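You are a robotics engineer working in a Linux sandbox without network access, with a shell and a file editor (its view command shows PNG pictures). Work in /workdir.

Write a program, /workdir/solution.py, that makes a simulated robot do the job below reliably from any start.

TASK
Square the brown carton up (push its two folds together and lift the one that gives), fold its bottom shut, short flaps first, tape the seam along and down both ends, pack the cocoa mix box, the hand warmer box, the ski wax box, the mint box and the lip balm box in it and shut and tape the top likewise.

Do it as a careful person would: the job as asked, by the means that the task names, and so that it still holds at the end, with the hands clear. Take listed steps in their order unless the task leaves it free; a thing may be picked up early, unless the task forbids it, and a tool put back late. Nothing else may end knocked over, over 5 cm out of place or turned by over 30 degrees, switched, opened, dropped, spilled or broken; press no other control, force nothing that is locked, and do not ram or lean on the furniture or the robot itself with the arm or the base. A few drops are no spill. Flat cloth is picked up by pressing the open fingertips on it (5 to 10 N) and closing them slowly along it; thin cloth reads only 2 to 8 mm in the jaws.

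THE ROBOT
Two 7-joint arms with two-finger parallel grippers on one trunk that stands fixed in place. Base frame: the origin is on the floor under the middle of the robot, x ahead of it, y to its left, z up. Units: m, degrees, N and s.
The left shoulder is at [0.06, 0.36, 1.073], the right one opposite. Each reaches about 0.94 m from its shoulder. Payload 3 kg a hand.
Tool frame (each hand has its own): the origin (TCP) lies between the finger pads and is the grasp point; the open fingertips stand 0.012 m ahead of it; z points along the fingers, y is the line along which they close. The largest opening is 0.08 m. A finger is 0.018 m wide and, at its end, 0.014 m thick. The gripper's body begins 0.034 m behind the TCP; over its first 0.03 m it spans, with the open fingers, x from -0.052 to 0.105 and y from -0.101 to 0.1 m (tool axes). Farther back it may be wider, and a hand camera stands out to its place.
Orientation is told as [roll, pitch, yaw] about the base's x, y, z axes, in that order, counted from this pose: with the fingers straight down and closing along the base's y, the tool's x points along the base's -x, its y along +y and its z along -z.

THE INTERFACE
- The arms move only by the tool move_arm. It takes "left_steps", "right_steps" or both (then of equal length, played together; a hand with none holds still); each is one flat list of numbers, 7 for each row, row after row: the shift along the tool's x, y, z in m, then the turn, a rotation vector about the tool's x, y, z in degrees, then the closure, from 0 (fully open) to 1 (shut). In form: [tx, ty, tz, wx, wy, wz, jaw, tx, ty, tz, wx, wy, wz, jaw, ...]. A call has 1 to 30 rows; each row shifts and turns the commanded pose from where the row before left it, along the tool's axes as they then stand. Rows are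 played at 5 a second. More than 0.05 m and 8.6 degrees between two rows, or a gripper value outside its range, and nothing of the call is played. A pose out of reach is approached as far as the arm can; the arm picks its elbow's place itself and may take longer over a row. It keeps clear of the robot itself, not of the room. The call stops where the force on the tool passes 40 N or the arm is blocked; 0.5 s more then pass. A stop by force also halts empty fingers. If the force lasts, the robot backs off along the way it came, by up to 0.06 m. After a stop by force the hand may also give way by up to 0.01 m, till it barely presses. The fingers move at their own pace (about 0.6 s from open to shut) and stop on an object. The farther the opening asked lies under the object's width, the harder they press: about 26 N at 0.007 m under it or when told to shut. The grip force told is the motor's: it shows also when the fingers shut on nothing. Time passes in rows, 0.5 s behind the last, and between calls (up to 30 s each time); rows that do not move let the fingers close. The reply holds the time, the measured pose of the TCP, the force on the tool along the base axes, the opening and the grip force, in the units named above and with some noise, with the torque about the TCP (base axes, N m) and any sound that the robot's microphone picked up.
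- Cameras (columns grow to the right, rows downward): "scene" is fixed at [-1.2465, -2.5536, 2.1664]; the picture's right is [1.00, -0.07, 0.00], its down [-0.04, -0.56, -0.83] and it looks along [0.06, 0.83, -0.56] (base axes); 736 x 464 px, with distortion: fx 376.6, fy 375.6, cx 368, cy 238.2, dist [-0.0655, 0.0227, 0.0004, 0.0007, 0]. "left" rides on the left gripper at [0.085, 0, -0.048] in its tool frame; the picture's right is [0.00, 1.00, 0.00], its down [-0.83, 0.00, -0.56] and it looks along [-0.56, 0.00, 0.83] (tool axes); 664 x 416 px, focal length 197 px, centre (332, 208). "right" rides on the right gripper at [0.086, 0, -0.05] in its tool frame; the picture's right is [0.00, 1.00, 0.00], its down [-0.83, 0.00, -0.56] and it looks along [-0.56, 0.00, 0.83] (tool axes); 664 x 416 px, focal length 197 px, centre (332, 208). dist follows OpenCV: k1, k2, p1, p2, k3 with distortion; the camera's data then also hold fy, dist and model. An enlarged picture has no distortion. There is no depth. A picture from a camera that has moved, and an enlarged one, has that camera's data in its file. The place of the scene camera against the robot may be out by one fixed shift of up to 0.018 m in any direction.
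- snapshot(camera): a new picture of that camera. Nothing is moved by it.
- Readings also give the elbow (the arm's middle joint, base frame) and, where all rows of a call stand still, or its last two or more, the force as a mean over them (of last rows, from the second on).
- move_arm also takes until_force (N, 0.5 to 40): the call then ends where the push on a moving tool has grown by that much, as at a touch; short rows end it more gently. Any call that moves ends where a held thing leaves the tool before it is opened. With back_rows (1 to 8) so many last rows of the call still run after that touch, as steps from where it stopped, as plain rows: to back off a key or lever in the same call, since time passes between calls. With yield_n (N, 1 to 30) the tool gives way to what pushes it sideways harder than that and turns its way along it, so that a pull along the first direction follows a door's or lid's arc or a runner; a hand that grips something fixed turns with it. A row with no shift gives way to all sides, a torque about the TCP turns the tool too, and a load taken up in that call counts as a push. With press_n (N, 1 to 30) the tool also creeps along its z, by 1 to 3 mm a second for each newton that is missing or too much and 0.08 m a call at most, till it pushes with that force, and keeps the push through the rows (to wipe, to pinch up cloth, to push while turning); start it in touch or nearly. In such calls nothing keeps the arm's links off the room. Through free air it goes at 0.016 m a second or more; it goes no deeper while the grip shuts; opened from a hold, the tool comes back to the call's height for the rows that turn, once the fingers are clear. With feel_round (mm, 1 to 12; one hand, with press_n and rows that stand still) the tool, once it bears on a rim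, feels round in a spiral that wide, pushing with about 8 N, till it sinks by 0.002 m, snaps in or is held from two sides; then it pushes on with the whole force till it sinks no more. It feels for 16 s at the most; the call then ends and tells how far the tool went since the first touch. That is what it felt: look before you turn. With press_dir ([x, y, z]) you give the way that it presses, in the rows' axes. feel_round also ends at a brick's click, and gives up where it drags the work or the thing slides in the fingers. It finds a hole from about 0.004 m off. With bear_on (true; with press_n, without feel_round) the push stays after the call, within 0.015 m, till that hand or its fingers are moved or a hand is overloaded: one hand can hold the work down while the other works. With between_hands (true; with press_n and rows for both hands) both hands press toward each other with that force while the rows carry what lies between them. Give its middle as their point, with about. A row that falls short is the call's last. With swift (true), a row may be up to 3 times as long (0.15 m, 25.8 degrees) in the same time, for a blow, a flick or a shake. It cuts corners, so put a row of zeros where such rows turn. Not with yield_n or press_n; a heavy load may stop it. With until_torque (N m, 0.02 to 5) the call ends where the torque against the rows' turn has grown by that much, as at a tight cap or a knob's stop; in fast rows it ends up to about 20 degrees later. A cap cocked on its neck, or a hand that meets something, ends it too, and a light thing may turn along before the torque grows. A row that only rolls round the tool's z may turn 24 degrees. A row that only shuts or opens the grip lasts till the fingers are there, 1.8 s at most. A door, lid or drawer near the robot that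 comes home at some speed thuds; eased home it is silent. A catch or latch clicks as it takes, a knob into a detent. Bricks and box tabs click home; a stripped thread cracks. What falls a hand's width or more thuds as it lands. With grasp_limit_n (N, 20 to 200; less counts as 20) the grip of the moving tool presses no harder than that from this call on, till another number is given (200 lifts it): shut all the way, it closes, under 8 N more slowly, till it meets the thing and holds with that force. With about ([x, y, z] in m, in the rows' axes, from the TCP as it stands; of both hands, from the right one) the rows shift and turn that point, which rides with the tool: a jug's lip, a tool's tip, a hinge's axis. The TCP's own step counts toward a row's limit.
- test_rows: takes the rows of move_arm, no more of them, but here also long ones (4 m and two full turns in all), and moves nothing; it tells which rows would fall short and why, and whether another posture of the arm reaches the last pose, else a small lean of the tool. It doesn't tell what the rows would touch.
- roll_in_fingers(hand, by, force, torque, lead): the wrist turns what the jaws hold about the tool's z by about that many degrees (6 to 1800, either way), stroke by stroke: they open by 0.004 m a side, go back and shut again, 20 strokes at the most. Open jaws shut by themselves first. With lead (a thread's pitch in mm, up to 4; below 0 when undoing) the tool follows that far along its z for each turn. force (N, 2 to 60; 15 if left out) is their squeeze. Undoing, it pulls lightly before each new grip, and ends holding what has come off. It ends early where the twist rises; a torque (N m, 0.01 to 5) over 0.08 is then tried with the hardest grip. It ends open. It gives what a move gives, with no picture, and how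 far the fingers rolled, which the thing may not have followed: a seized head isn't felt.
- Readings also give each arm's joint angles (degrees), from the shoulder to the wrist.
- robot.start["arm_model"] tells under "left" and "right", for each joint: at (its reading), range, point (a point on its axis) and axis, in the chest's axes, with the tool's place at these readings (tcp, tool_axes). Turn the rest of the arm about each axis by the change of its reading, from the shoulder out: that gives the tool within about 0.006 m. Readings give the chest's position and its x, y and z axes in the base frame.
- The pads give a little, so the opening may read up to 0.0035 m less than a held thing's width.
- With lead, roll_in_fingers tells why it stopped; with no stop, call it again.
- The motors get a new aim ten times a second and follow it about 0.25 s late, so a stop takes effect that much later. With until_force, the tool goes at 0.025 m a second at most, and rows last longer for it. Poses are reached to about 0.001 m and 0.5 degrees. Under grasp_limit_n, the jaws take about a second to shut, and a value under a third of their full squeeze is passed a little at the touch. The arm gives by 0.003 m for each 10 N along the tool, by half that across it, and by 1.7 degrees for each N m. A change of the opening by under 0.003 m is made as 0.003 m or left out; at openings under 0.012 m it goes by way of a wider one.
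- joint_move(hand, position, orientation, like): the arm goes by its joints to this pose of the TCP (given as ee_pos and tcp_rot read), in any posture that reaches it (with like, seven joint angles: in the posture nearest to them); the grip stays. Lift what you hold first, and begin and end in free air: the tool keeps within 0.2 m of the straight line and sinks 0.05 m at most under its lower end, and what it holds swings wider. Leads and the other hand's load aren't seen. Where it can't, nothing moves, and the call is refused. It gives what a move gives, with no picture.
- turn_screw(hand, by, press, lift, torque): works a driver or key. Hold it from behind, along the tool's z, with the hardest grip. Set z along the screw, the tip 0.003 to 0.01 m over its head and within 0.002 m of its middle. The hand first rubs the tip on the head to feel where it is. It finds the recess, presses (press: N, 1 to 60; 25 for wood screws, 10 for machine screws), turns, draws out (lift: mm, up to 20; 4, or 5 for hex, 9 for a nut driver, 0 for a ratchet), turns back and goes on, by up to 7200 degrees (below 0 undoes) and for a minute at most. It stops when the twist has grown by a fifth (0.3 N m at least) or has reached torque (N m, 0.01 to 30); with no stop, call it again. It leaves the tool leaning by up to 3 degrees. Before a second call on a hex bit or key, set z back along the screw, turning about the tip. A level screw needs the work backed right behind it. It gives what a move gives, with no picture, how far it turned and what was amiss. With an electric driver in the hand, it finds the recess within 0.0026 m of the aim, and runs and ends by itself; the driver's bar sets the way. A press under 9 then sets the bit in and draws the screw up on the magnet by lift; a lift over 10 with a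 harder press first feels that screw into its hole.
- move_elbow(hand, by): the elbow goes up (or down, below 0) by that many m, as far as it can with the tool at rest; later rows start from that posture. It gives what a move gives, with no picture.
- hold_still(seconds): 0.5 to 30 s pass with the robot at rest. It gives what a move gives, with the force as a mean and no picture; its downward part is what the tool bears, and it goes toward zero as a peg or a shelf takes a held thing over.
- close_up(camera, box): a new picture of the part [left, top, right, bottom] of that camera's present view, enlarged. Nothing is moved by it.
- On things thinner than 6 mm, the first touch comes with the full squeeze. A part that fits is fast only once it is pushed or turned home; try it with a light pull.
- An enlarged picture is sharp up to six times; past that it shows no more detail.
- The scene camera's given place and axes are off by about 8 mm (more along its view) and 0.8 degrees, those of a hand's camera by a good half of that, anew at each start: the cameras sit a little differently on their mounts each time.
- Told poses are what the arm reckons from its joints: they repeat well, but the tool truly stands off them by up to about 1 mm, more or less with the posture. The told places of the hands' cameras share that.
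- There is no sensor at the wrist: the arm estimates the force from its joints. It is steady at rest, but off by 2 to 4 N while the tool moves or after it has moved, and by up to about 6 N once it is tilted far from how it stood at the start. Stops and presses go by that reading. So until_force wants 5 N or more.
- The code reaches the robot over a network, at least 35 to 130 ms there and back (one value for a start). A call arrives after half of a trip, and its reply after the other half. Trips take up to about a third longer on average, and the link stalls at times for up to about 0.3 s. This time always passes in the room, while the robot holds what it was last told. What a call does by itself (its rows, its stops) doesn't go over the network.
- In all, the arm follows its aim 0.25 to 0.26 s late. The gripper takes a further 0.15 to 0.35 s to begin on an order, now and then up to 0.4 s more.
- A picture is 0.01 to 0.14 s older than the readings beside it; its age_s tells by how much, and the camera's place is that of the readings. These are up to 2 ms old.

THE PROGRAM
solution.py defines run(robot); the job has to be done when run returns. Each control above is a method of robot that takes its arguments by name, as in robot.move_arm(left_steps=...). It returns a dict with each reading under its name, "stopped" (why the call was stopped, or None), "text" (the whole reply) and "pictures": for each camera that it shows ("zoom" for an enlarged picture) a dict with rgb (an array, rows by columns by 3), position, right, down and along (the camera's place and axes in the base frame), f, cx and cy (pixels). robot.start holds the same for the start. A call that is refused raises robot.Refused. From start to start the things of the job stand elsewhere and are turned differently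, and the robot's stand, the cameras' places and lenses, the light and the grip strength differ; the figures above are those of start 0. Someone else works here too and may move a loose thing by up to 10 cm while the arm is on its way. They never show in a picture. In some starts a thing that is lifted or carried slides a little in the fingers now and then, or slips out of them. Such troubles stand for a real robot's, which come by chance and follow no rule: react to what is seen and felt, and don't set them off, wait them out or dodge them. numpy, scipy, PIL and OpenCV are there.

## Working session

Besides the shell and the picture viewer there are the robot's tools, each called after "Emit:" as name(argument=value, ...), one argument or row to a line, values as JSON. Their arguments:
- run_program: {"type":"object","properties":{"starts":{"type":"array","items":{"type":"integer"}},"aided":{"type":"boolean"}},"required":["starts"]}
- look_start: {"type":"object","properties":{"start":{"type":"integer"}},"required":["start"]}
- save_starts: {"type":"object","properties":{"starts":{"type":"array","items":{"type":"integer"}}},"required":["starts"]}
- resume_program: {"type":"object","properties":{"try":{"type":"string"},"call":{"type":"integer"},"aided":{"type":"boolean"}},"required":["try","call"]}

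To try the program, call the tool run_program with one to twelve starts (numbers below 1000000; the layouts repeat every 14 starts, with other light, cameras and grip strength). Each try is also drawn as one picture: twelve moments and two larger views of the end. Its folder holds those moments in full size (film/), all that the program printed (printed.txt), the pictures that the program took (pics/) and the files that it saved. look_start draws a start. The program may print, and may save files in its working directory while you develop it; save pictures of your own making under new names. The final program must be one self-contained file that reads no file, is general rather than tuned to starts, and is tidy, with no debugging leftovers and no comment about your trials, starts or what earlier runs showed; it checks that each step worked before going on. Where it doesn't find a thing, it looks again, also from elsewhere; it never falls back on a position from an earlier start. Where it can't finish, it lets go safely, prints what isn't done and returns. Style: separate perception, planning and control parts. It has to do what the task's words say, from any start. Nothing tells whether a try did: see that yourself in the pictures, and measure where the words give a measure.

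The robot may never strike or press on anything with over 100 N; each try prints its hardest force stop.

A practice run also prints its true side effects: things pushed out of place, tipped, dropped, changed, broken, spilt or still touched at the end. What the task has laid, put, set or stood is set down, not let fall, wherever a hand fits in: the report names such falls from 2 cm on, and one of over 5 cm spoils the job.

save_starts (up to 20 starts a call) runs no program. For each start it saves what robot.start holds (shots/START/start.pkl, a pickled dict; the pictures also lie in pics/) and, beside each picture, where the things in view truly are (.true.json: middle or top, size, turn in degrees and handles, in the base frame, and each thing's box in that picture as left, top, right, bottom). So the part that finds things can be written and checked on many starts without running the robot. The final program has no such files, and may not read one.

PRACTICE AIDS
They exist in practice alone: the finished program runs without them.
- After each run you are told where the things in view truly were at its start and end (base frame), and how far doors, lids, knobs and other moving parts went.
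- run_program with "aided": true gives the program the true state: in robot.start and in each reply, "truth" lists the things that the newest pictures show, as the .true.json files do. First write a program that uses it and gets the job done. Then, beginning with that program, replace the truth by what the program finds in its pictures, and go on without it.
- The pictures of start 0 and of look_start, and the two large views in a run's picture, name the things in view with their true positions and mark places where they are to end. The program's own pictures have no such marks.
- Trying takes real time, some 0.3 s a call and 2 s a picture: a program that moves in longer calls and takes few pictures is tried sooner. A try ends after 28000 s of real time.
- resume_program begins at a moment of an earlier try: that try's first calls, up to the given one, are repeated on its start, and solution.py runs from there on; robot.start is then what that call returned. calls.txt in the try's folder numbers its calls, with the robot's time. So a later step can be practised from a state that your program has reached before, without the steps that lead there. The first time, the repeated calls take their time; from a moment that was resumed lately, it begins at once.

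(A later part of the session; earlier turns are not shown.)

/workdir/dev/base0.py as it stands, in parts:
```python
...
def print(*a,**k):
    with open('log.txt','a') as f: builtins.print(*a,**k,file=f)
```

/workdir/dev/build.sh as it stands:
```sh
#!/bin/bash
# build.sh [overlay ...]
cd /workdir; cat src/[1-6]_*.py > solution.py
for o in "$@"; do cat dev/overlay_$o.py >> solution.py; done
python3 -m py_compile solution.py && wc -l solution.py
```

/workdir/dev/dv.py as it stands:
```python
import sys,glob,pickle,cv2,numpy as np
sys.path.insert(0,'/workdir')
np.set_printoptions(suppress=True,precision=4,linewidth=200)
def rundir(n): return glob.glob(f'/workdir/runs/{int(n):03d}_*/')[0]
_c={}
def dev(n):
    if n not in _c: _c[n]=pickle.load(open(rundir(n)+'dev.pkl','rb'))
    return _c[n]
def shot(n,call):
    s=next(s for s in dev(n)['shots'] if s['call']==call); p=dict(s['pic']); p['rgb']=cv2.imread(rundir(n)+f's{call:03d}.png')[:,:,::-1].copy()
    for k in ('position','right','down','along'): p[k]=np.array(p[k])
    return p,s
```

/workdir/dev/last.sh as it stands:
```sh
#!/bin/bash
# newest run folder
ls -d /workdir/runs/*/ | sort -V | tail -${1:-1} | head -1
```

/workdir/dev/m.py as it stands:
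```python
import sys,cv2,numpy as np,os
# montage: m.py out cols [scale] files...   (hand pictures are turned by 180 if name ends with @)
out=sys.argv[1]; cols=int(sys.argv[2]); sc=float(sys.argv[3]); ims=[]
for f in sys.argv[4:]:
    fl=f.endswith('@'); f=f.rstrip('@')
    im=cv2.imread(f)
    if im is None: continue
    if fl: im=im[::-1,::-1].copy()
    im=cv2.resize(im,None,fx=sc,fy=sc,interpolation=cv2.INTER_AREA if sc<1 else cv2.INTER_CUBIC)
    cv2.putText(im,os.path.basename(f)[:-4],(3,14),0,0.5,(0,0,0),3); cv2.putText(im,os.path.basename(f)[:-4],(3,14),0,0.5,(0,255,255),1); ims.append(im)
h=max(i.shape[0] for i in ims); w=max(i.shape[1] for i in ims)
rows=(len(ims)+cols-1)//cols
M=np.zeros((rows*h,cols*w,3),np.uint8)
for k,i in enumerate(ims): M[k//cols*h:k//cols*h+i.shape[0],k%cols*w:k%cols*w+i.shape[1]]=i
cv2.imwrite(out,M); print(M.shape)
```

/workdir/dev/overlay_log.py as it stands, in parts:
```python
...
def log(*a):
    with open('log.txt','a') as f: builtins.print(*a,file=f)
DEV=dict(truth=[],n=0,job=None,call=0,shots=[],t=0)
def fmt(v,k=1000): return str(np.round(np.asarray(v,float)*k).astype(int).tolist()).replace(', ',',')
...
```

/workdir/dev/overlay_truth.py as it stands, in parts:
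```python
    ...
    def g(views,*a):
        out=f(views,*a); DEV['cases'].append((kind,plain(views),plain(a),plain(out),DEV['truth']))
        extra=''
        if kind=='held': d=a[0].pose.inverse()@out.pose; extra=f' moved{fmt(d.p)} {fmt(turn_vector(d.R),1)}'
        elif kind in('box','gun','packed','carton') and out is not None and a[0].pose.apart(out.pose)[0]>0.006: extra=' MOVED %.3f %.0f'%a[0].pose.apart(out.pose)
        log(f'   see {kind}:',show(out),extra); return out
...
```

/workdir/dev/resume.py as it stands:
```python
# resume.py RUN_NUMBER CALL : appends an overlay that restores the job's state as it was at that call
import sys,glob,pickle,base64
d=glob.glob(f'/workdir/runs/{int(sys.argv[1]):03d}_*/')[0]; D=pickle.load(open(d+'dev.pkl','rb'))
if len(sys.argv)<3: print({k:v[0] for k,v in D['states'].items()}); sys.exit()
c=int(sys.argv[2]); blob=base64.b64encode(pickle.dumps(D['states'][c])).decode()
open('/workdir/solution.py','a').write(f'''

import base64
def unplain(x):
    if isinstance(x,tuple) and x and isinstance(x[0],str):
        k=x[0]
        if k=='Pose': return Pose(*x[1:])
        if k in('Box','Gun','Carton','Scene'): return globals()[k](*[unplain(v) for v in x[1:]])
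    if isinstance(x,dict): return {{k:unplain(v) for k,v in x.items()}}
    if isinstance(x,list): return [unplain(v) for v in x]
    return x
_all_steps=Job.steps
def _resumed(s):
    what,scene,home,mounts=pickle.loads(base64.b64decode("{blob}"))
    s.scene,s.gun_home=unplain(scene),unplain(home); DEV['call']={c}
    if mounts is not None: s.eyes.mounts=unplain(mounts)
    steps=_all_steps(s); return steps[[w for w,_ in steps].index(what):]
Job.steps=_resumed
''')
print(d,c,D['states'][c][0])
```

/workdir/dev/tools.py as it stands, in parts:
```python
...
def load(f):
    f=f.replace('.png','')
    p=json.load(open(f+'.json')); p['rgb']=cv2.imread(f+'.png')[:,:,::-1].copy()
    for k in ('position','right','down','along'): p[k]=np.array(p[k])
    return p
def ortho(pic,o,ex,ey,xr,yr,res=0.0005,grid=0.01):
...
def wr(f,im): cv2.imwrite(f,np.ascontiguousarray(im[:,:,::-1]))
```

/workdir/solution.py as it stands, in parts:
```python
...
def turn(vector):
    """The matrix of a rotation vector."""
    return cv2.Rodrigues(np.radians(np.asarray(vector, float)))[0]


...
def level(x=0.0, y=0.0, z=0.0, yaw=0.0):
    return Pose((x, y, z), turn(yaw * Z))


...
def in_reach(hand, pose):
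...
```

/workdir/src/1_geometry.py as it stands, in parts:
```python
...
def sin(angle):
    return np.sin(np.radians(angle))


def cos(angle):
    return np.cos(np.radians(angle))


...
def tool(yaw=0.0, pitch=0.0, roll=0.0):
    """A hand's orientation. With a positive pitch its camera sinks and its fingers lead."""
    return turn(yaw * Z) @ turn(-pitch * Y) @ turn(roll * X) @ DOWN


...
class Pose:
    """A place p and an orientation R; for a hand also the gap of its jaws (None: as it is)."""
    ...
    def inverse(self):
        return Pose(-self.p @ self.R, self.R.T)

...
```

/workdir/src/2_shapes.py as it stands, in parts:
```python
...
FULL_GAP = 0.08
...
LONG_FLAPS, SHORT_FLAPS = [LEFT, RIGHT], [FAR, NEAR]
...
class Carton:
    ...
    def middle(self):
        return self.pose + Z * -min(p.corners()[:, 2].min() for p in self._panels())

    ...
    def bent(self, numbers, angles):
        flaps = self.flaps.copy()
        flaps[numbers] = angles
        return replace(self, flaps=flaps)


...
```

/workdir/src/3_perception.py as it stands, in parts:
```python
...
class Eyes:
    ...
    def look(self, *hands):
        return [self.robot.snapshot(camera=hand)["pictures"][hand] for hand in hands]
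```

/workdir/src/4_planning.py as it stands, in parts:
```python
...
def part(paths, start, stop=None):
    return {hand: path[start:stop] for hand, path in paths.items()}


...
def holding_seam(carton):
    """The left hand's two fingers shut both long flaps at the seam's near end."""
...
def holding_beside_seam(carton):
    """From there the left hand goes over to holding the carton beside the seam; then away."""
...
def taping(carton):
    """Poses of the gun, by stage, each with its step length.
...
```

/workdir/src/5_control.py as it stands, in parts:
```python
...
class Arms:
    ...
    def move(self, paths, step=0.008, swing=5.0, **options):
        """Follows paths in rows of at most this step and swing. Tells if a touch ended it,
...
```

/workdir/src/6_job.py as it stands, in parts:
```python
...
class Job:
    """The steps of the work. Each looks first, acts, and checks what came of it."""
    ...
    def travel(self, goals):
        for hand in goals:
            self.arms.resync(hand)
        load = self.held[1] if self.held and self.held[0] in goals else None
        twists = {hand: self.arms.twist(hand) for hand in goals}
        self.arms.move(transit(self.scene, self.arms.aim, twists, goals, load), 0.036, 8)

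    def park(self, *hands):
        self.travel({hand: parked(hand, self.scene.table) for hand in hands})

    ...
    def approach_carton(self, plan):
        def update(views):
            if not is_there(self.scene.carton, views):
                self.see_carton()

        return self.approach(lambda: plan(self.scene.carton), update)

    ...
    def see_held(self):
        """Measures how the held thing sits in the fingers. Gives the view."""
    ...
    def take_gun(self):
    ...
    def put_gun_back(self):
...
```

View /workdir/v/a.png

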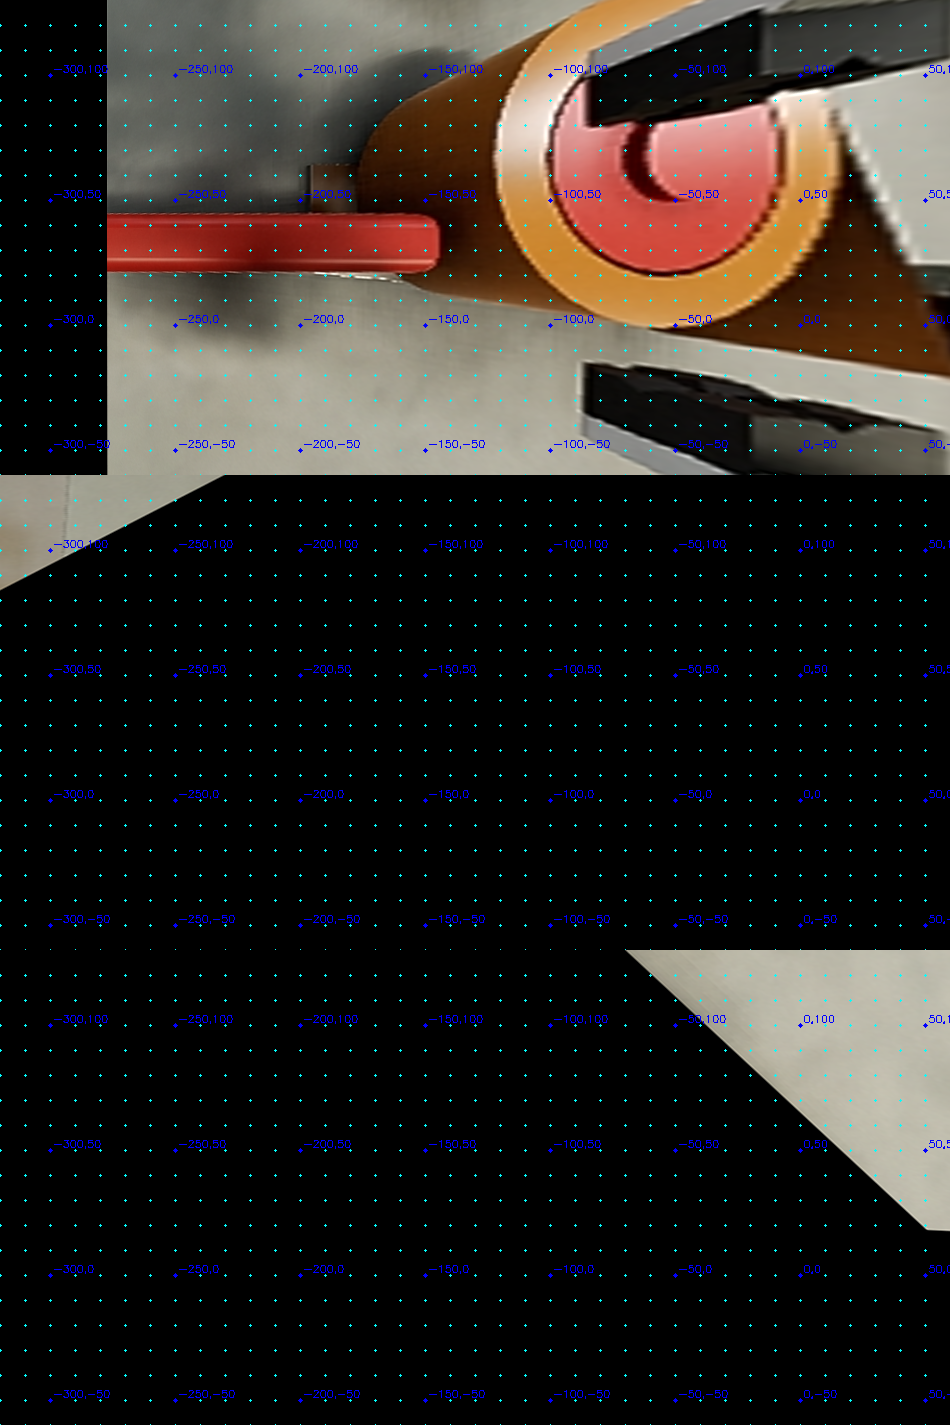

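```bash
cd /workdir; cat > dev/overlay_exp.py <<'E'


def zoom(job,cam,point,size,name):
    r=job.arms.robot._r; p=r.snapshot(camera=cam)['pictures'][cam] if cam!='scene' else DEV.setdefault('scenecam',None) or r.snapshot(camera='scene')['pictures']['scene']
    if cam=='scene': DEV['scenecam']=p
    d=np.asarray(point)-p['position']; z=d@p['along']; x,y=d@p['right']/z,d@p['down']/z
    if 'dist' in p and p['dist'] is not None:
        k=p['dist']; r2=x*x+y*y; g=1+k[0]*r2+k[1]*r2*r2; x*=g; y*=g
    u,v=p['cx']+p['f']*x,p['cy']+p.get('fy',p['f'])*y; w=p['f']*size/z
    q=r.close_up(camera=cam,box=[u-w,v-w*.63,u+w,v+w*.63])['pictures']['zoom']
    cv2.imwrite(name+'.png',np.asarray(q['rgb'])[:,:,::-1]); pickle.dump(q,open(name+'.pkl','wb'))
def exp_tape(self):
    arms=self.arms; g=self.scene.gun.pose
    self.travel({'right':g@Pose((-0.02,0.02,0.11),tool(0,-15),FULL_GAP)}); zoom(self,'right',g@(-0.03,0.02,0),0.11,'z_gun1')
    self.travel({'right':g@Pose((-0.03,0.06,0.09),tool(90,0),FULL_GAP)}); zoom(self,'right',g@(-0.02,0.02,0),0.11,'z_gun2')
    self.travel({'right':g@Pose((-0.03,0.02,0.09),tool(170,0),FULL_GAP)}); zoom(self,'right',g@(-0.01,0.02,0),0.11,'z_gun3')
    self.park("right")
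    arms.move(self.approach_carton(holding_seam), 0.006)
    carton=self.scene.carton = self.scene.carton.bent(LONG_FLAPS, 90)
    self.take_gun()
    arms.move(part(holding_seam(carton), -1), 0.004)
    stages, beside = taping(carton), holding_beside_seam(carton); k=[0]
    def guide(*names):
        for name in names:
            poses, step=stages[name]
            for pose in poses:
                arms.move({"right": [pose @ self.held[1].pose.inverse()]}, step, 6)
                if name not in('over','away','off'):
                    k[0]+=1; q=carton.middle.inverse()@(arms.pose('right')@self.held[1].pose); log('   key',k[0],name,fmt(q.p),arms.reading['right_ft_torque']); zoom(self,'scene',pose.p,0.12,f'z_{k[0]:02d}')
    self.travel({"right": stages["ready"][0][0] @ self.held[1].pose.inverse()})
    guide("over"); self.see_held()
    guide("behind", "stick", "far end"); self.eyes.look('left')
    arms.move(part(beside, 0, 1), 0.01); arms.move(part(beside, 1, 4), 0.03, 8); arms.move(part(beside, 4, 5), 0.005)
    guide("seam", "near end", "cut", "off", "away")
    arms.move(part(beside, 5), 0.015)
    arms.move({'right':[arms.aim['right']+0.25*X]},0.03)
    self.put_gun_back()
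    m=carton.middle
    self.travel({'right':m@Pose((0.1,0,0.15),tool(180,0),FULL_GAP)}); self.eyes.look('right'); self.park('right')
    self.travel({'left':m@Pose((-0.14,0,0.15),tool(0,0),FULL_GAP)}); self.eyes.look('left')
Job.tape=exp_tape
E
dev/build.sh log truth exp; python3 dev/resume.py 46 308
```

```text
1395 solution.py
/workdir/runs/046_start5/ 308 tape the top
```

Emit:
resume_program(
  try="046_start5",
  call=308,
  aided=true,
)

```text
start 5: the program ran to its end; ended at 684 s after 1 calls; force stops 0; side effects: none; picture: runs/047_start5/film.png
truly, at the start (base frame, m): brown carton middle [0.722, -0.046, 0.742], turned -89.0 degrees; cocoa mix box middle [0.803, 0.141, 0.758], turned 126.0 degrees; brown carton inside top [0.678, -0.047, 0.818], turned -89.0 degrees; hand warmer box middle [0.748, 0.326, 0.758], turned 120.0 degrees; ski wax box middle [0.673, 0.176, 0.754], turned -122.0 degrees; mint box middle [0.762, -0.386, 0.752], turned -169.0 degrees; lip balm box middle [0.857, -0.359, 0.751], turned 71.0 degrees; brown carton back bottom flap middle [0.637, -0.198, 0.751], turned to 0.0 degrees (shut 90.0, open 0.0); brown carton back wall middle [0.725, -0.196, 0.751], turned to 178.0 degrees (shut 90.0, open 0.0); brown carton back top flap middle [0.814, -0.194, 0.751], turned to 0.0 degrees (shut 90.0, open 0.0); brown carton front bottom flap middle [0.634, -0.048, 0.742], turned to 0.0 degrees (shut 90.0, open 0.0); brown carton left bottom flap middle [0.637, -0.013, 0.748], turned to 0.0 degrees (shut 90.0, open 0.0); brown carton left wall middle [0.722, -0.011, 0.748], turned to 2.0 degrees (shut 90.0, open 0.0); brown carton left top flap middle [0.807, -0.01, 0.748], turned to 0.0 degrees (shut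 90.0, open 0.0); brown carton front top flap middle [0.811, -0.045, 0.742], turned to 0.0 degrees (shut 90.0, open 0.0); red tape gun middle [0.712, -0.542, 0.769], turned 4.0 degrees
truly, at the end (base frame, m): brown carton middle [0.681, 0.016, 0.792], turned -15.0 degrees; cocoa mix box middle [0.696, -0.081, 0.765], turned 12.0 degrees; brown carton inside top [0.661, -0.058, 0.748], turned -15.0 degrees; hand warmer box middle [0.698, -0.081, 0.801], turned -168.0 degrees; ski wax box middle [0.623, -0.032, 0.761], turned 15.0 degrees; mint box middle [0.625, -0.028, 0.787], turned -169.0 degrees; red tape gun middle [0.71, -0.544, 0.769], turned 4.0 degrees; brown carton front top flap middle [0.675, -0.007, 0.873], turned to 39.1 degrees (shut 90.0, open 0.0); brown carton left top flap middle [0.59, -0.039, 0.842], turned to 85.9 degrees (shut 90.0, open 0.0); brown carton back top flap middle [0.648, -0.109, 0.873], turned to 39.5 degrees (shut 90.0, open 0.0); brown carton left wall middle [0.553, -0.029, 0.792], turned to 89.9 degrees (shut 90.0, open 0.0); brown carton front bottom flap middle [0.671, -0.021, 0.742], turned to 90.0 degrees (shut 90.0, open 0.0); brown carton left bottom flap middle [0.59, -0.039, 0.745], turned to 89.7 degrees (shut 90.0, open 0.0); brown carton back wall middle [0.641, -0.133, 0.792], turned to 90.1 degrees (shut 90.0, open 0.0); brown carton right wall middle [0.769, -0.087, 0.792], turned to 89.9 degrees (shut 90.0, open 0.0); brown carton back bottom flap middle [0.651, -0.096, 0.742], turned to 90.0 degrees (shut 90.0, open 0.0)
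truly, parts that move: brown carton back bottom flap turns from 90 (shut) to 0 (open) degrees: 0 at the start, -124.5 to 90.3 on the way, 90 at the end; brown carton back wall turns from 90 (shut) to 0 (open) degrees: 178 at the start, 89 to 178 on the way, 90.1 at the end; brown carton back top flap turns from 90 (shut) to 0 (open) degrees: 0 at the start, -121.4 to 90.3 on the way, 39.5 at the end; brown carton front bottom flap turns from 90 (shut) to 0 (open) degrees: 0 at the start, -121.1 to 90.5 on the way, 90 at the end; brown carton left bottom flap turns from 90 (shut) to 0 (open) degrees: 0 at the start, 0 to 103.8 on the way, 89.7 at the end; brown carton left wall turns from 90 (shut) to 0 (open) degrees: 2 at the start, 2 to 91 on the way, 89.9 at the end; brown carton left top flap turns from 90 (shut) to 0 (open) degrees: 0 at the start, 0 to 102.5 on the way, 85.9 at the end; brown carton front top flap turns from 90 (shut) to 0 (open) degrees: 0 at the start, -123.1 to 90.4 on the way, 39.1 at the end
Could not tape the top: the right arm cannot reach a pose.
Not done: tape the top.
```

```bash
cd /workdir; R=$(dev/last.sh); cat ${R}log.txt | cut -c1-200 | sed 's/bB90 //; s/l wall90 //; s/[lr][BT]90 //g' | grep -v "approach_carton>approach\|see there: True"; ls $R
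```

```text
== tape the top (call 308, t 0)
  309 t683.8 exp_tape>travel r[798,-520,905]F[1,0,-1]w80 bT40 fB90 fT39 lT86 rT86 [681,16,792]-15/90 right hand out of reach, approached as far as the arm can: row 14 (row 14: the arm is
TROUBLE tape the top the right arm cannot reach a pose
END call 309 t 683.8 real 3 cpu 1
calls.txt
dev.pkl
film
film.png
log.txt
pics
printed.txt
solution.py
```

```bash
cd /workdir; python3 - <<'E'
p='dev/overlay_exp.py'; s=open(p).read()
s=s.replace("g@Pose((-0.02,0.02,0.11),tool(0,-15),FULL_GAP)","g@Pose((-0.02,0.02,0.09),tool(0,12),FULL_GAP)")
s=s.replace("g@Pose((-0.03,0.06,0.09),tool(90,0),FULL_GAP)","g@Pose((-0.04,0.08,0.08),turn(-15*Y)@tool(90,0),FULL_GAP)")
s=s.replace("g@Pose((-0.03,0.02,0.09),tool(170,0),FULL_GAP)","g@Pose((-0.06,0.02,0.09),tool(170,-12),FULL_GAP)")
open(p,'w').write(s)
E
dev/build.sh log truth exp; python3 dev/resume.py 46 308; python3 - <<'E'
import sys; sys.path.insert(0,'/workdir')
from solution import *
g=level(0.855,-0.585,0.769,4)
for p in (Pose((-0.02,0.02,0.09),tool(0,12)),Pose((-0.04,0.08,0.08),turn(-15*Y)@tool(90,0)),Pose((-0.06,0.02,0.09),tool(170,-12))): print(in_reach('right',g@p),in_reach('right',g@p+0.05*Z))
m=level(0.661,-0.058,0.792,-15); print(in_reach('right',m@Pose((0.1,0,0.15),tool(180,0))))
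E
```

```text
1395 solution.py
/workdir/runs/046_start5/ 308 tape the top
True True
True True
True True
True
```

Emit:
resume_program(
  try="046_start5",
  call=308,
  aided=true,
)

```text
start 5: the program ran to its end; ended at 792 s after 78 calls; force stops 0; side effects: parcel gun is still touched; picture: runs/048_start5/film.png
truly, at the start (base frame, m): brown carton middle [0.722, -0.046, 0.742], turned -89.0 degrees; cocoa mix box middle [0.803, 0.141, 0.758], turned 126.0 degrees; brown carton inside top [0.678, -0.047, 0.818], turned -89.0 degrees; hand warmer box middle [0.748, 0.326, 0.758], turned 120.0 degrees; ski wax box middle [0.673, 0.176, 0.754], turned -122.0 degrees; mint box middle [0.762, -0.386, 0.752], turned -169.0 degrees; lip balm box middle [0.857, -0.359, 0.751], turned 71.0 degrees; brown carton back bottom flap middle [0.637, -0.198, 0.751], turned to 0.0 degrees (shut 90.0, open 0.0); brown carton back wall middle [0.725, -0.196, 0.751], turned to 178.0 degrees (shut 90.0, open 0.0); brown carton back top flap middle [0.814, -0.194, 0.751], turned to 0.0 degrees (shut 90.0, open 0.0); brown carton front bottom flap middle [0.634, -0.048, 0.742], turned to 0.0 degrees (shut 90.0, open 0.0); brown carton left bottom flap middle [0.637, -0.013, 0.748], turned to 0.0 degrees (shut 90.0, open 0.0); brown carton left wall middle [0.722, -0.011, 0.748], turned to 2.0 degrees (shut 90.0, open 0.0); brown carton left top flap middle [0.807, -0.01, 0.748], turned to 0.0 degrees (shut 90.0, open 0.0); brown carton front top flap middle [0.811, -0.045, 0.742], turned to 0.0 degrees (shut 90.0, open 0.0); red tape gun middle [0.712, -0.542, 0.769], turned 4.0 degrees
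truly, at the end (base frame, m): brown carton middle [0.681, 0.017, 0.792], turned -15.0 degrees; red tape gun middle [0.633, -0.249, 1.117], turned -17.0 degrees; brown carton front top flap middle [0.671, -0.02, 0.844], turned to 89.0 degrees (shut 90.0, open 0.0); brown carton left top flap middle [0.59, -0.039, 0.839], turned to 89.6 degrees (shut 90.0, open 0.0); brown carton back top flap middle [0.651, -0.095, 0.844], turned to 88.9 degrees (shut 90.0, open 0.0); brown carton left wall middle [0.553, -0.029, 0.792], turned to 89.9 degrees (shut 90.0, open 0.0); brown carton back wall middle [0.641, -0.132, 0.792], turned to 90.1 degrees (shut 90.0, open 0.0); brown carton back bottom flap middle [0.651, -0.095, 0.742], turned to 90.0 degrees (shut 90.0, open 0.0); leaflet middle [1.041, -0.146, 0.873], turned -88.0 degrees
truly, parts that move: brown carton back bottom flap turns from 90 (shut) to 0 (open) degrees: 0 at the start, 0 to 90 on the way, 90 at the end; brown carton back wall turns from 90 (shut) to 0 (open) degrees: 178 at the start, 90.1 to 178 on the way, 90.1 at the end; brown carton back top flap turns from 90 (shut) to 0 (open) degrees: 0 at the start, 0 to 90.3 on the way, 88.9 at the end; brown carton front bottom flap turns from 90 (shut) to 0 (open) degrees: 0 at the start, 0 to 0 on the way, 0 at the end; brown carton left bottom flap turns from 90 (shut) to 0 (open) degrees: 0 at the start, 0 to 0 on the way, 0 at the end; brown carton left wall turns from 90 (shut) to 0 (open) degrees: 2 at the start, 2 to 89.9 on the way, 89.9 at the end; brown carton left top flap turns from 90 (shut) to 0 (open) degrees: 0 at the start, 0 to 90 on the way, 89.6 at the end; brown carton front top flap turns from 90 (shut) to 0 (open) degrees: 0 at the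 start, 0 to 90.3 on the way, 89 at the end
Could not tape the top: the right arm cannot reach a pose.
Not done: tape the top.
```

```bash
cd /workdir; R=$(dev/last.sh); cat ${R}log.txt | cut -c1-200 | sed 's/[bf]B90 //g; s/l wall90 //; s/[lr][BT]90 //g' | grep -v "approach_carton>approach\|see there: True"; ls $R | tr '\n' ' '; python3 dev/m.py v/a.png 2 1 $R/z_gun?.png
```

```text
== tape the top (call 308, t 0)
  309 t684.2 exp_tape>travel r[833,-565,859]F[0,-2,-2]w80 bT40 fT39 lT86 rT86 [681,16,792]-15/90
  310 t688.0 exp_tape>travel r[809,-507,850]F[0,-2,-3]w80 bT40 fT39 lT86 rT86 [681,16,792]-15/90
  311 t691.5 exp_tape>travel r[793,-569,858]F[0,-1,-3]w80 bT40 fT39 lT86 rT86 [681,16,792]-15/90
  312 t697.6 park>travel r[560,-402,1081]F[-1,0,-1]w80 bT40 fT39 lT86 rT86 [681,16,792]-15/90
  313 t700.0 approach>travel l[589,-40,959]F[-4,0,0]w80 bT40 fT39 lT86 rT86 [681,16,792]-15/90
  316 t705.6 exp_tape l[590,-39,859]F[-6,-1,17]w54 bT90 fT90 [681,16,792]-15/90
  317 t708.4 approach>travel r[675,-565,837]F[0,-1,-1]w48 bT90 fT90 [681,16,792]-15/90
   see gun: tape gun[855,-585,769] yaw4.0 tilt0 
  319 t709.2 take_gun>approach r[675,-565,837]F[0,-1,-1]w48 bT90 fT90 [681,16,792]-15/90
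  320 t710.9 exp_tape>take_gun r[674,-565,773]F[0,0,-1]w48 bT90 fT90 [681,16,792]-15/90
  321 t716.0 exp_tape>take_gun r[674,-566,757]F[0,-2,-2]w48 bT87 fT87 [681,16,792]-15/90 stopped in row 22 (right hand): the force on the tool changed by as much as was asked; 
  322 t717.3 take_gun>grip r[674,-565,757]F[2,-1,1]w22 bT87 fT87 [681,16,792]-15/90
  323 t718.8 exp_tape>take_gun r[674,-564,816]F[0,-1,-5]w22 bT87 fT87 [681,16,792]-15/90
  324 t720.0 exp_tape l[590,-39,859]F[-3,1,27]w54 bT90 fT90 [681,16,792]-15/90
  325 t725.1 exp_tape>travel r[804,-343,1120]F[2,-3,-6]w22 bT90 fT90 [681,16,792]-15/90
  326 t727.5 exp_tape>guide r[870,-103,1101]F[2,-1,-7]w22 bT90 fT90 [681,16,792]-15/90
   see held: tape gun[804,-98,926] yaw163.9 tilt90  moved[4,-1,1] [0,0,0]
  328 t730.3 exp_tape>guide r[872,-102,975]F[1,-2,-5]w22 bT90 fT90 [681,16,792]-15/90
   key 1 behind [150,1,9] [0.11, 0.11, 0.02]
  329 t733.0 exp_tape>guide r[845,-95,974]F[4,-2,-6]w22 bT90 fT90 [681,16,792]-15/90
   key 2 stick [125,0,7] [0.31, -0.19, 0.0]
  330 t735.6 exp_tape>guide r[844,-94,1025]F[2,-1,-5]w22 bT90 fT90 [681,16,792]-15/90
   key 3 far end [121,1,58] [0.25, 0.26, -0.34]
  331 t737.1 exp_tape>guide r[834,-91,1036]F[2,-1,-6]w22 bT90 fT90 [681,16,792]-15/90
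   key 4 far end [120,0,67] [0.46, 0.42, -0.08]
  332 t738.7 exp_tape>guide r[814,-86,1046]F[1,-2,-7]w22 bT90 fT90 [681,16,792]-15/90
   key 5 far end [115,1,72] [0.51, 0.19, -0.18]
  333 t740.7 exp_tape>guide r[784,-78,1051]F[3,-2,-5]w22 bT90 fT90 [681,16,792]-15/90
   key 6 far end [106,0,74] [0.09, 0.29, 0.17]
  334 t742.4 exp_tape>guide r[761,-71,1050]F[2,-2,-6]w22 bT90 fT90 [681,16,792]-15/90
   key 7 far end [100,1,73] [0.37, 0.21, 0.02]
  335 t744.0 exp_tape>guide r[742,-66,1045]F[2,-2,-6]w22 bT90 fT90 [681,16,792]-15/90
   key 8 far end [96,0,68] [0.27, 0.37, 0.07]
  336 t745.2 exp_tape>guide r[732,-63,1043]F[2,-2,-6]w22 bT90 fT90 [681,16,792]-15/90
   key 9 far end [86,0,66] [0.1, 0.19, 0.11]
  337 t748.2 exp_tape>guide r[674,-47,1044]F[3,-2,-6]w22 bT90 fT90 [681,16,792]-15/90
   key 10 far end [26,1,67] [0.26, 0.32, 0.18]
  339 t750.1 exp_tape l[579,-37,899]F[-3,0,-1]w55 bT88 fT88 [680,16,792]-15/90 heard: rip
  340 t753.9 exp_tape l[678,4,874]F[-1,1,1]w0 bT88 fT88 [680,16,792]-15/90
  341 t755.4 exp_tape l[679,4,862]F[-9,2,18]w0 bT88 fT88 [680,16,792]-15/90
  342 t758.8 exp_tape>guide r[568,-18,1037]F[2,-1,-4]w22 bT89 fT89 [680,16,792]-15/90 heard: rip, rip
   key 11 seam [-54,1,65] [0.24, 0.25, 0.02]
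  343 t762.1 exp_tape>guide r[483,4,1022]F[1,-1,-4]w22 bT89 fT89 [680,16,792]-15/90 heard: rip, rip
   key 12 seam [-103,1,65] [0.25, 0.19, 0.09]
  344 t763.7 exp_tape>guide r[462,10,1016]F[1,-2,-6]w22 bT89 fT89 [680,16,792]-15/90
   key 13 near end [-114,1,65] [0.4, 0.26, 0.15]
  345 t765.1 exp_tape>guide r[447,15,1008]F[2,-1,-5]w22 bT89 fT89 [680,16,792]-15/90
   key 14 near end [-118,2,66] [0.2, 0.39, -0.07]
  346 t766.6 exp_tape>guide r[432,19,995]F[2,-3,-6]w22 bT89 fT89 [681,16,792]-15/90
   key 15 near end [-122,2,60] [0.42, 0.37, 0.18]
  347 t768.0 exp_tape>guide r[422,22,980]F[-1,-3,-2]w22 bT89 fT89 [681,16,792]-15/90
   key 16 near end [-123,2,54] [0.37, 0.58, 0.22]
  348 t769.4 exp_tape>guide r[418,23,964]F[-1,0,-7]w22 bT89 fT89 [681,16,792]-15/90 heard: rip
   key 17 near end [-123,1,43] [0.47, 0.79, -0.07]
  349 t770.8 exp_tape>guide r[412,24,948]F[-2,-2,-6]w22 bT89 fT89 [681,16,792]-15/90 heard: rip
   key 18 near end [-121,1,34] [0.43, 0.73, 0.03]
  350 t772.7 exp_tape>guide r[412,24,919]F[-1,-2,-5]w22 bT89 fT89 [681,16,792]-15/90 heard: rip
   key 19 near end [-121,1,5] [0.27, 0.67, 0.09]
  351 t775.5 exp_tape>guide r[451,14,954]F[-2,-1,-7]w22 bT89 fT89 [681,16,792]-15/90 heard: snap, rip, snap, rip, snap, rip, snap, rip
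   key 20 cut [-120,2,7] [0.38, 0.84, -0.12]
  352 t776.9 exp_tape>guide r[466,10,964]F[-3,-1,-6]w22 bT89 fT89 [681,16,792]-15/90
   key 21 cut [-122,2,7] [0.53, 0.84, 0.02]
  353 t778.3 exp_tape>guide r[425,20,964]F[2,-3,-6]w22 bT89 fT89 [681,16,792]-15/90
  354 t781.1 exp_tape>guide r[424,20,1095]F[2,-2,-6]w22 bT89 fT89 [681,16,792]-15/90
  355 t785.8 exp_tape>guide r[357,-221,1143]F[0,-2,-6]w22 bT89 fT89 [681,16,792]-15/90
  356 t787.8 exp_tape l[687,33,941]F[-2,0,0]w0 bT89 fT89 [681,17,792]-15/90
  357 t790.8 exp_tape r[599,-221,1145]F[0,-1,-6]w22 bT89 fT89 [681,17,792]-15/90 right hand out of reach, approached as far as the arm can: row 9 (row 9: joint 5, 6 at its end (1 is
  358 t791.8 put_gun_back>travel r[599,-226,1137]F[2,-3,-5]w22 bT89 fT89 [681,17,792]-15/90 right hand out of reach, approached as far as the arm can: row 2 (row 2: joint 5, 6 at it
TROUBLE tape the top the right arm cannot reach a pose
END call 358 t 791.8 real 236 cpu 2
calls.txt dev.pkl film film.png log.txt pics printed.txt s314.png s318.png s327.png s338.png solution.py z_01.pkl z_01.png z_02.pkl z_02.png z_03.pkl z_03.png z_04.pkl z_04.png z_05.pkl z_05.png z_06.pkl z_06.png z_07.pkl z_07.png z_08.pkl z_08.png z_09.pkl z_09.png z_10.pkl z_10.png z_11.pkl z_11.png z_12.pkl z_12.png z_13.pkl z_13.png z_14.pkl z_14.png z_15.pkl z_15.png z_16.pkl z_16.png z_17.pkl z_17.png z_18.pkl z_18.png z_19.pkl z_19.png z_20.pkl z_20.png z_21.pkl z_21.png z_gun1.pkl z_gun1.png z_gun2.pkl z_gun2.png z_gun3.pkl z_gun3.png (832, 1328, 3)
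```

View /workdir/v/a.png

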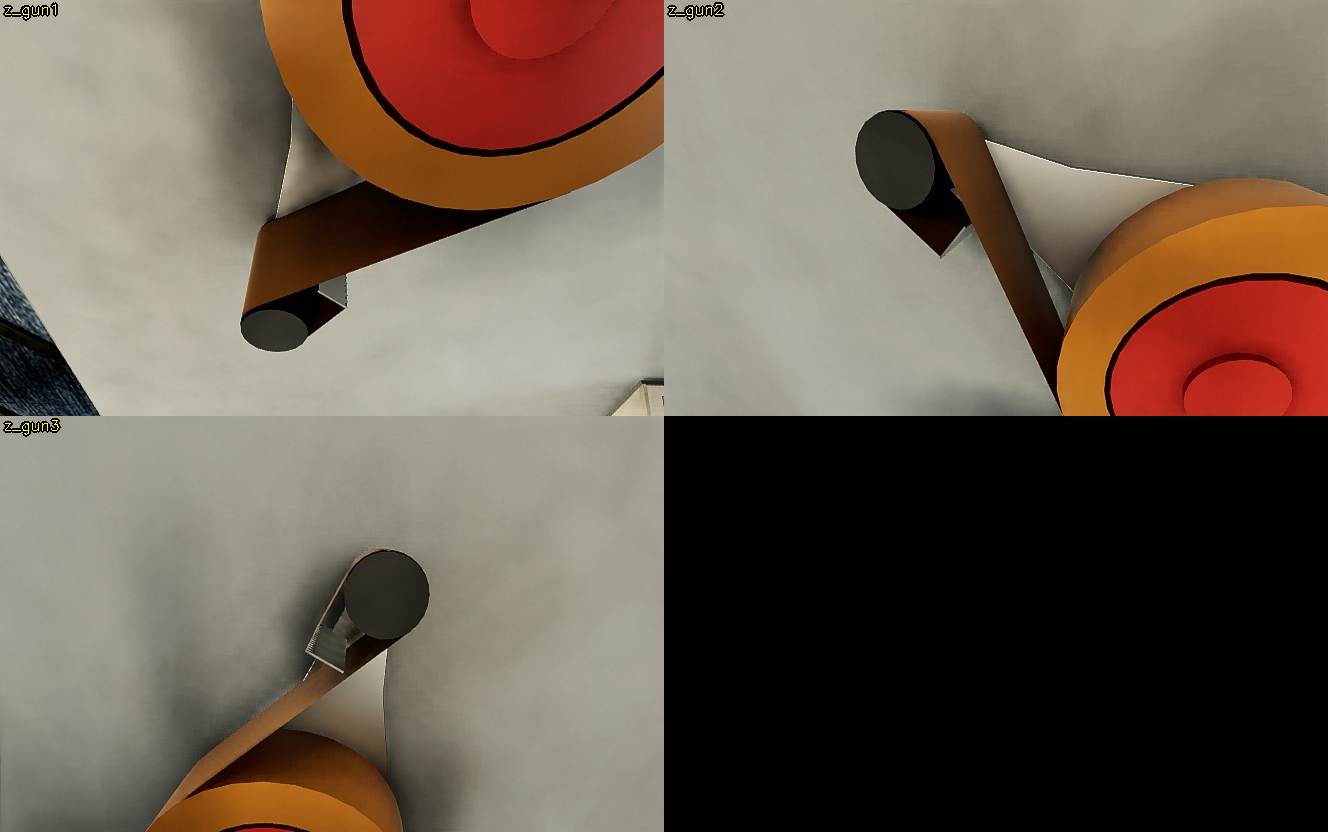

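```bash
cd /workdir; R=$(dev/last.sh); python3 dev/m.py v/a.png 3 0.62 $R/z_0[235789].png $R/z_1[0259].png $R/z_20.png $R/s338.png@
```

```text
(1144, 1368, 3)
```

View /workdir/v/a.png

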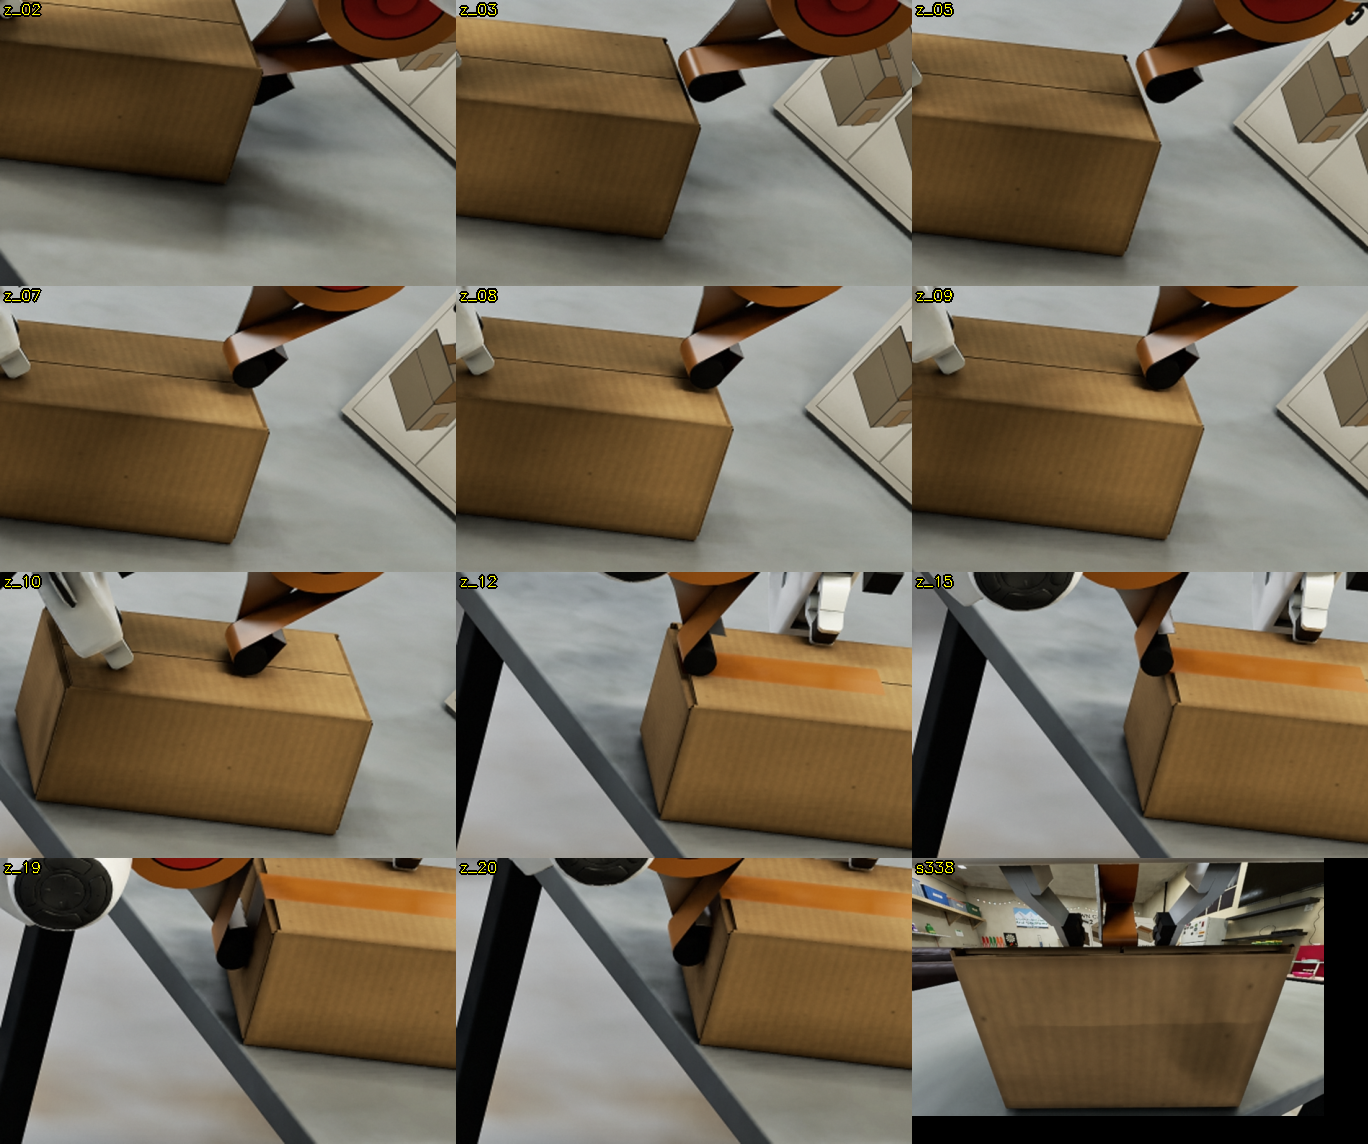

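```bash
cd /workdir; cat > /tmp/g.py <<'E'
import sys; sys.path.insert(0,'/workdir/dev')
from dv import *
from tools import ortho,wr
a=np.radians(4); ex=np.array([np.cos(a),np.sin(a),0]); ey=np.array([-ex[1],ex[0],0])
ims=[]
for k in (1,2,3):
    p=pickle.load(open(rundir(48)+f'z_gun{k}.pkl','rb'))
    for q in ('position','right','down','along'): p[q]=np.array(p[q])
    p['rgb']=np.ascontiguousarray(p['rgb'])
    ims.append(ortho(p,[0.855,-0.585,0.769+0.025],ex,ey,(-0.075,0.03),(-0.025,0.07),res=0.00022))
wr('/workdir/v/a.png',np.hstack(ims))
E
python3 /tmp/g.py; grep -h -o '"name": "red tape gun"[^}]*' shots/5/pics/*.true.json | head -2; python3 -c "
import sys; sys.path.insert(0,'dev')
from dv import *
for r,c in ((46,126),(46,135),(46,151),(46,156),(46,318),(46,327)):
    print(r,c,[t for t in shot(r,c)[1]['truth'] if 'gun' in t['name']])
"
```

```text
"name": "red tape gun", "centre": [0.712, -0.542, 0.769], "size": [0.307, 0.125, 0.058], "yaw": 4.0, "tilt": 0, "foot_top_z": [0.74, 0.798], "handles": [[0.62, -0.566, 0.769]]
"name": "red tape gun", "centre": [0.712, -0.542, 0.769], "size": [0.307, 0.125, 0.058], "yaw": 4.0, "tilt": 0, "foot_top_z": [0.74, 0.798], "handles": [[0.62, -0.566, 0.769]], "box": [98, 109, 224, 265]
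46 126 [{'name': 'red tape gun', 'centre': [0.712, -0.542, 0.769], 'size': [0.307, 0.125, 0.058], 'yaw': 4.0, 'tilt': 0, 'foot_top_z': [0.74, 0.798], 'handles': [[0.62, -0.566, 0.769]]}]
46 135 [{'name': 'red tape gun', 'centre': [0.885, -0.122, 1.13], 'size': [0.307, 0.125, 0.058], 'yaw': 164.0, 'tilt': 90, 'foot_top_z': [0.968, 1.291], 'handles': [[0.883, -0.122, 1.225]]}]
46 151 [{'name': 'red tape gun', 'centre': [0.71, -0.545, 0.818], 'size': [0.307, 0.125, 0.058], 'yaw': 4.0, 'tilt': 1, 'foot_top_z': [0.786, 0.85], 'handles': [[0.618, -0.569, 0.82]]}]
46 156 [{'name': 'red tape gun', 'centre': [0.71, -0.544, 0.769], 'size': [0.307, 0.125, 0.058], 'yaw': 4.0, 'tilt': 0, 'foot_top_z': [0.74, 0.798], 'handles': [[0.618, -0.568, 0.769]]}]
46 318 [{'name': 'red tape gun', 'centre': [0.71, -0.544, 0.769], 'size': [0.307, 0.125, 0.058], 'yaw': 4.0, 'tilt': 0, 'foot_top_z': [0.74, 0.798], 'handles': [[0.618, -0.568, 0.769]]}]
46 327 [{'name': 'red tape gun', 'centre': [0.876, -0.118, 1.058], 'size': [0.307, 0.125, 0.058], 'yaw': 164.0, 'tilt': 90, 'foot_top_z': [0.896, 1.22], 'handles': [[0.874, -0.118, 1.153]]}]
```

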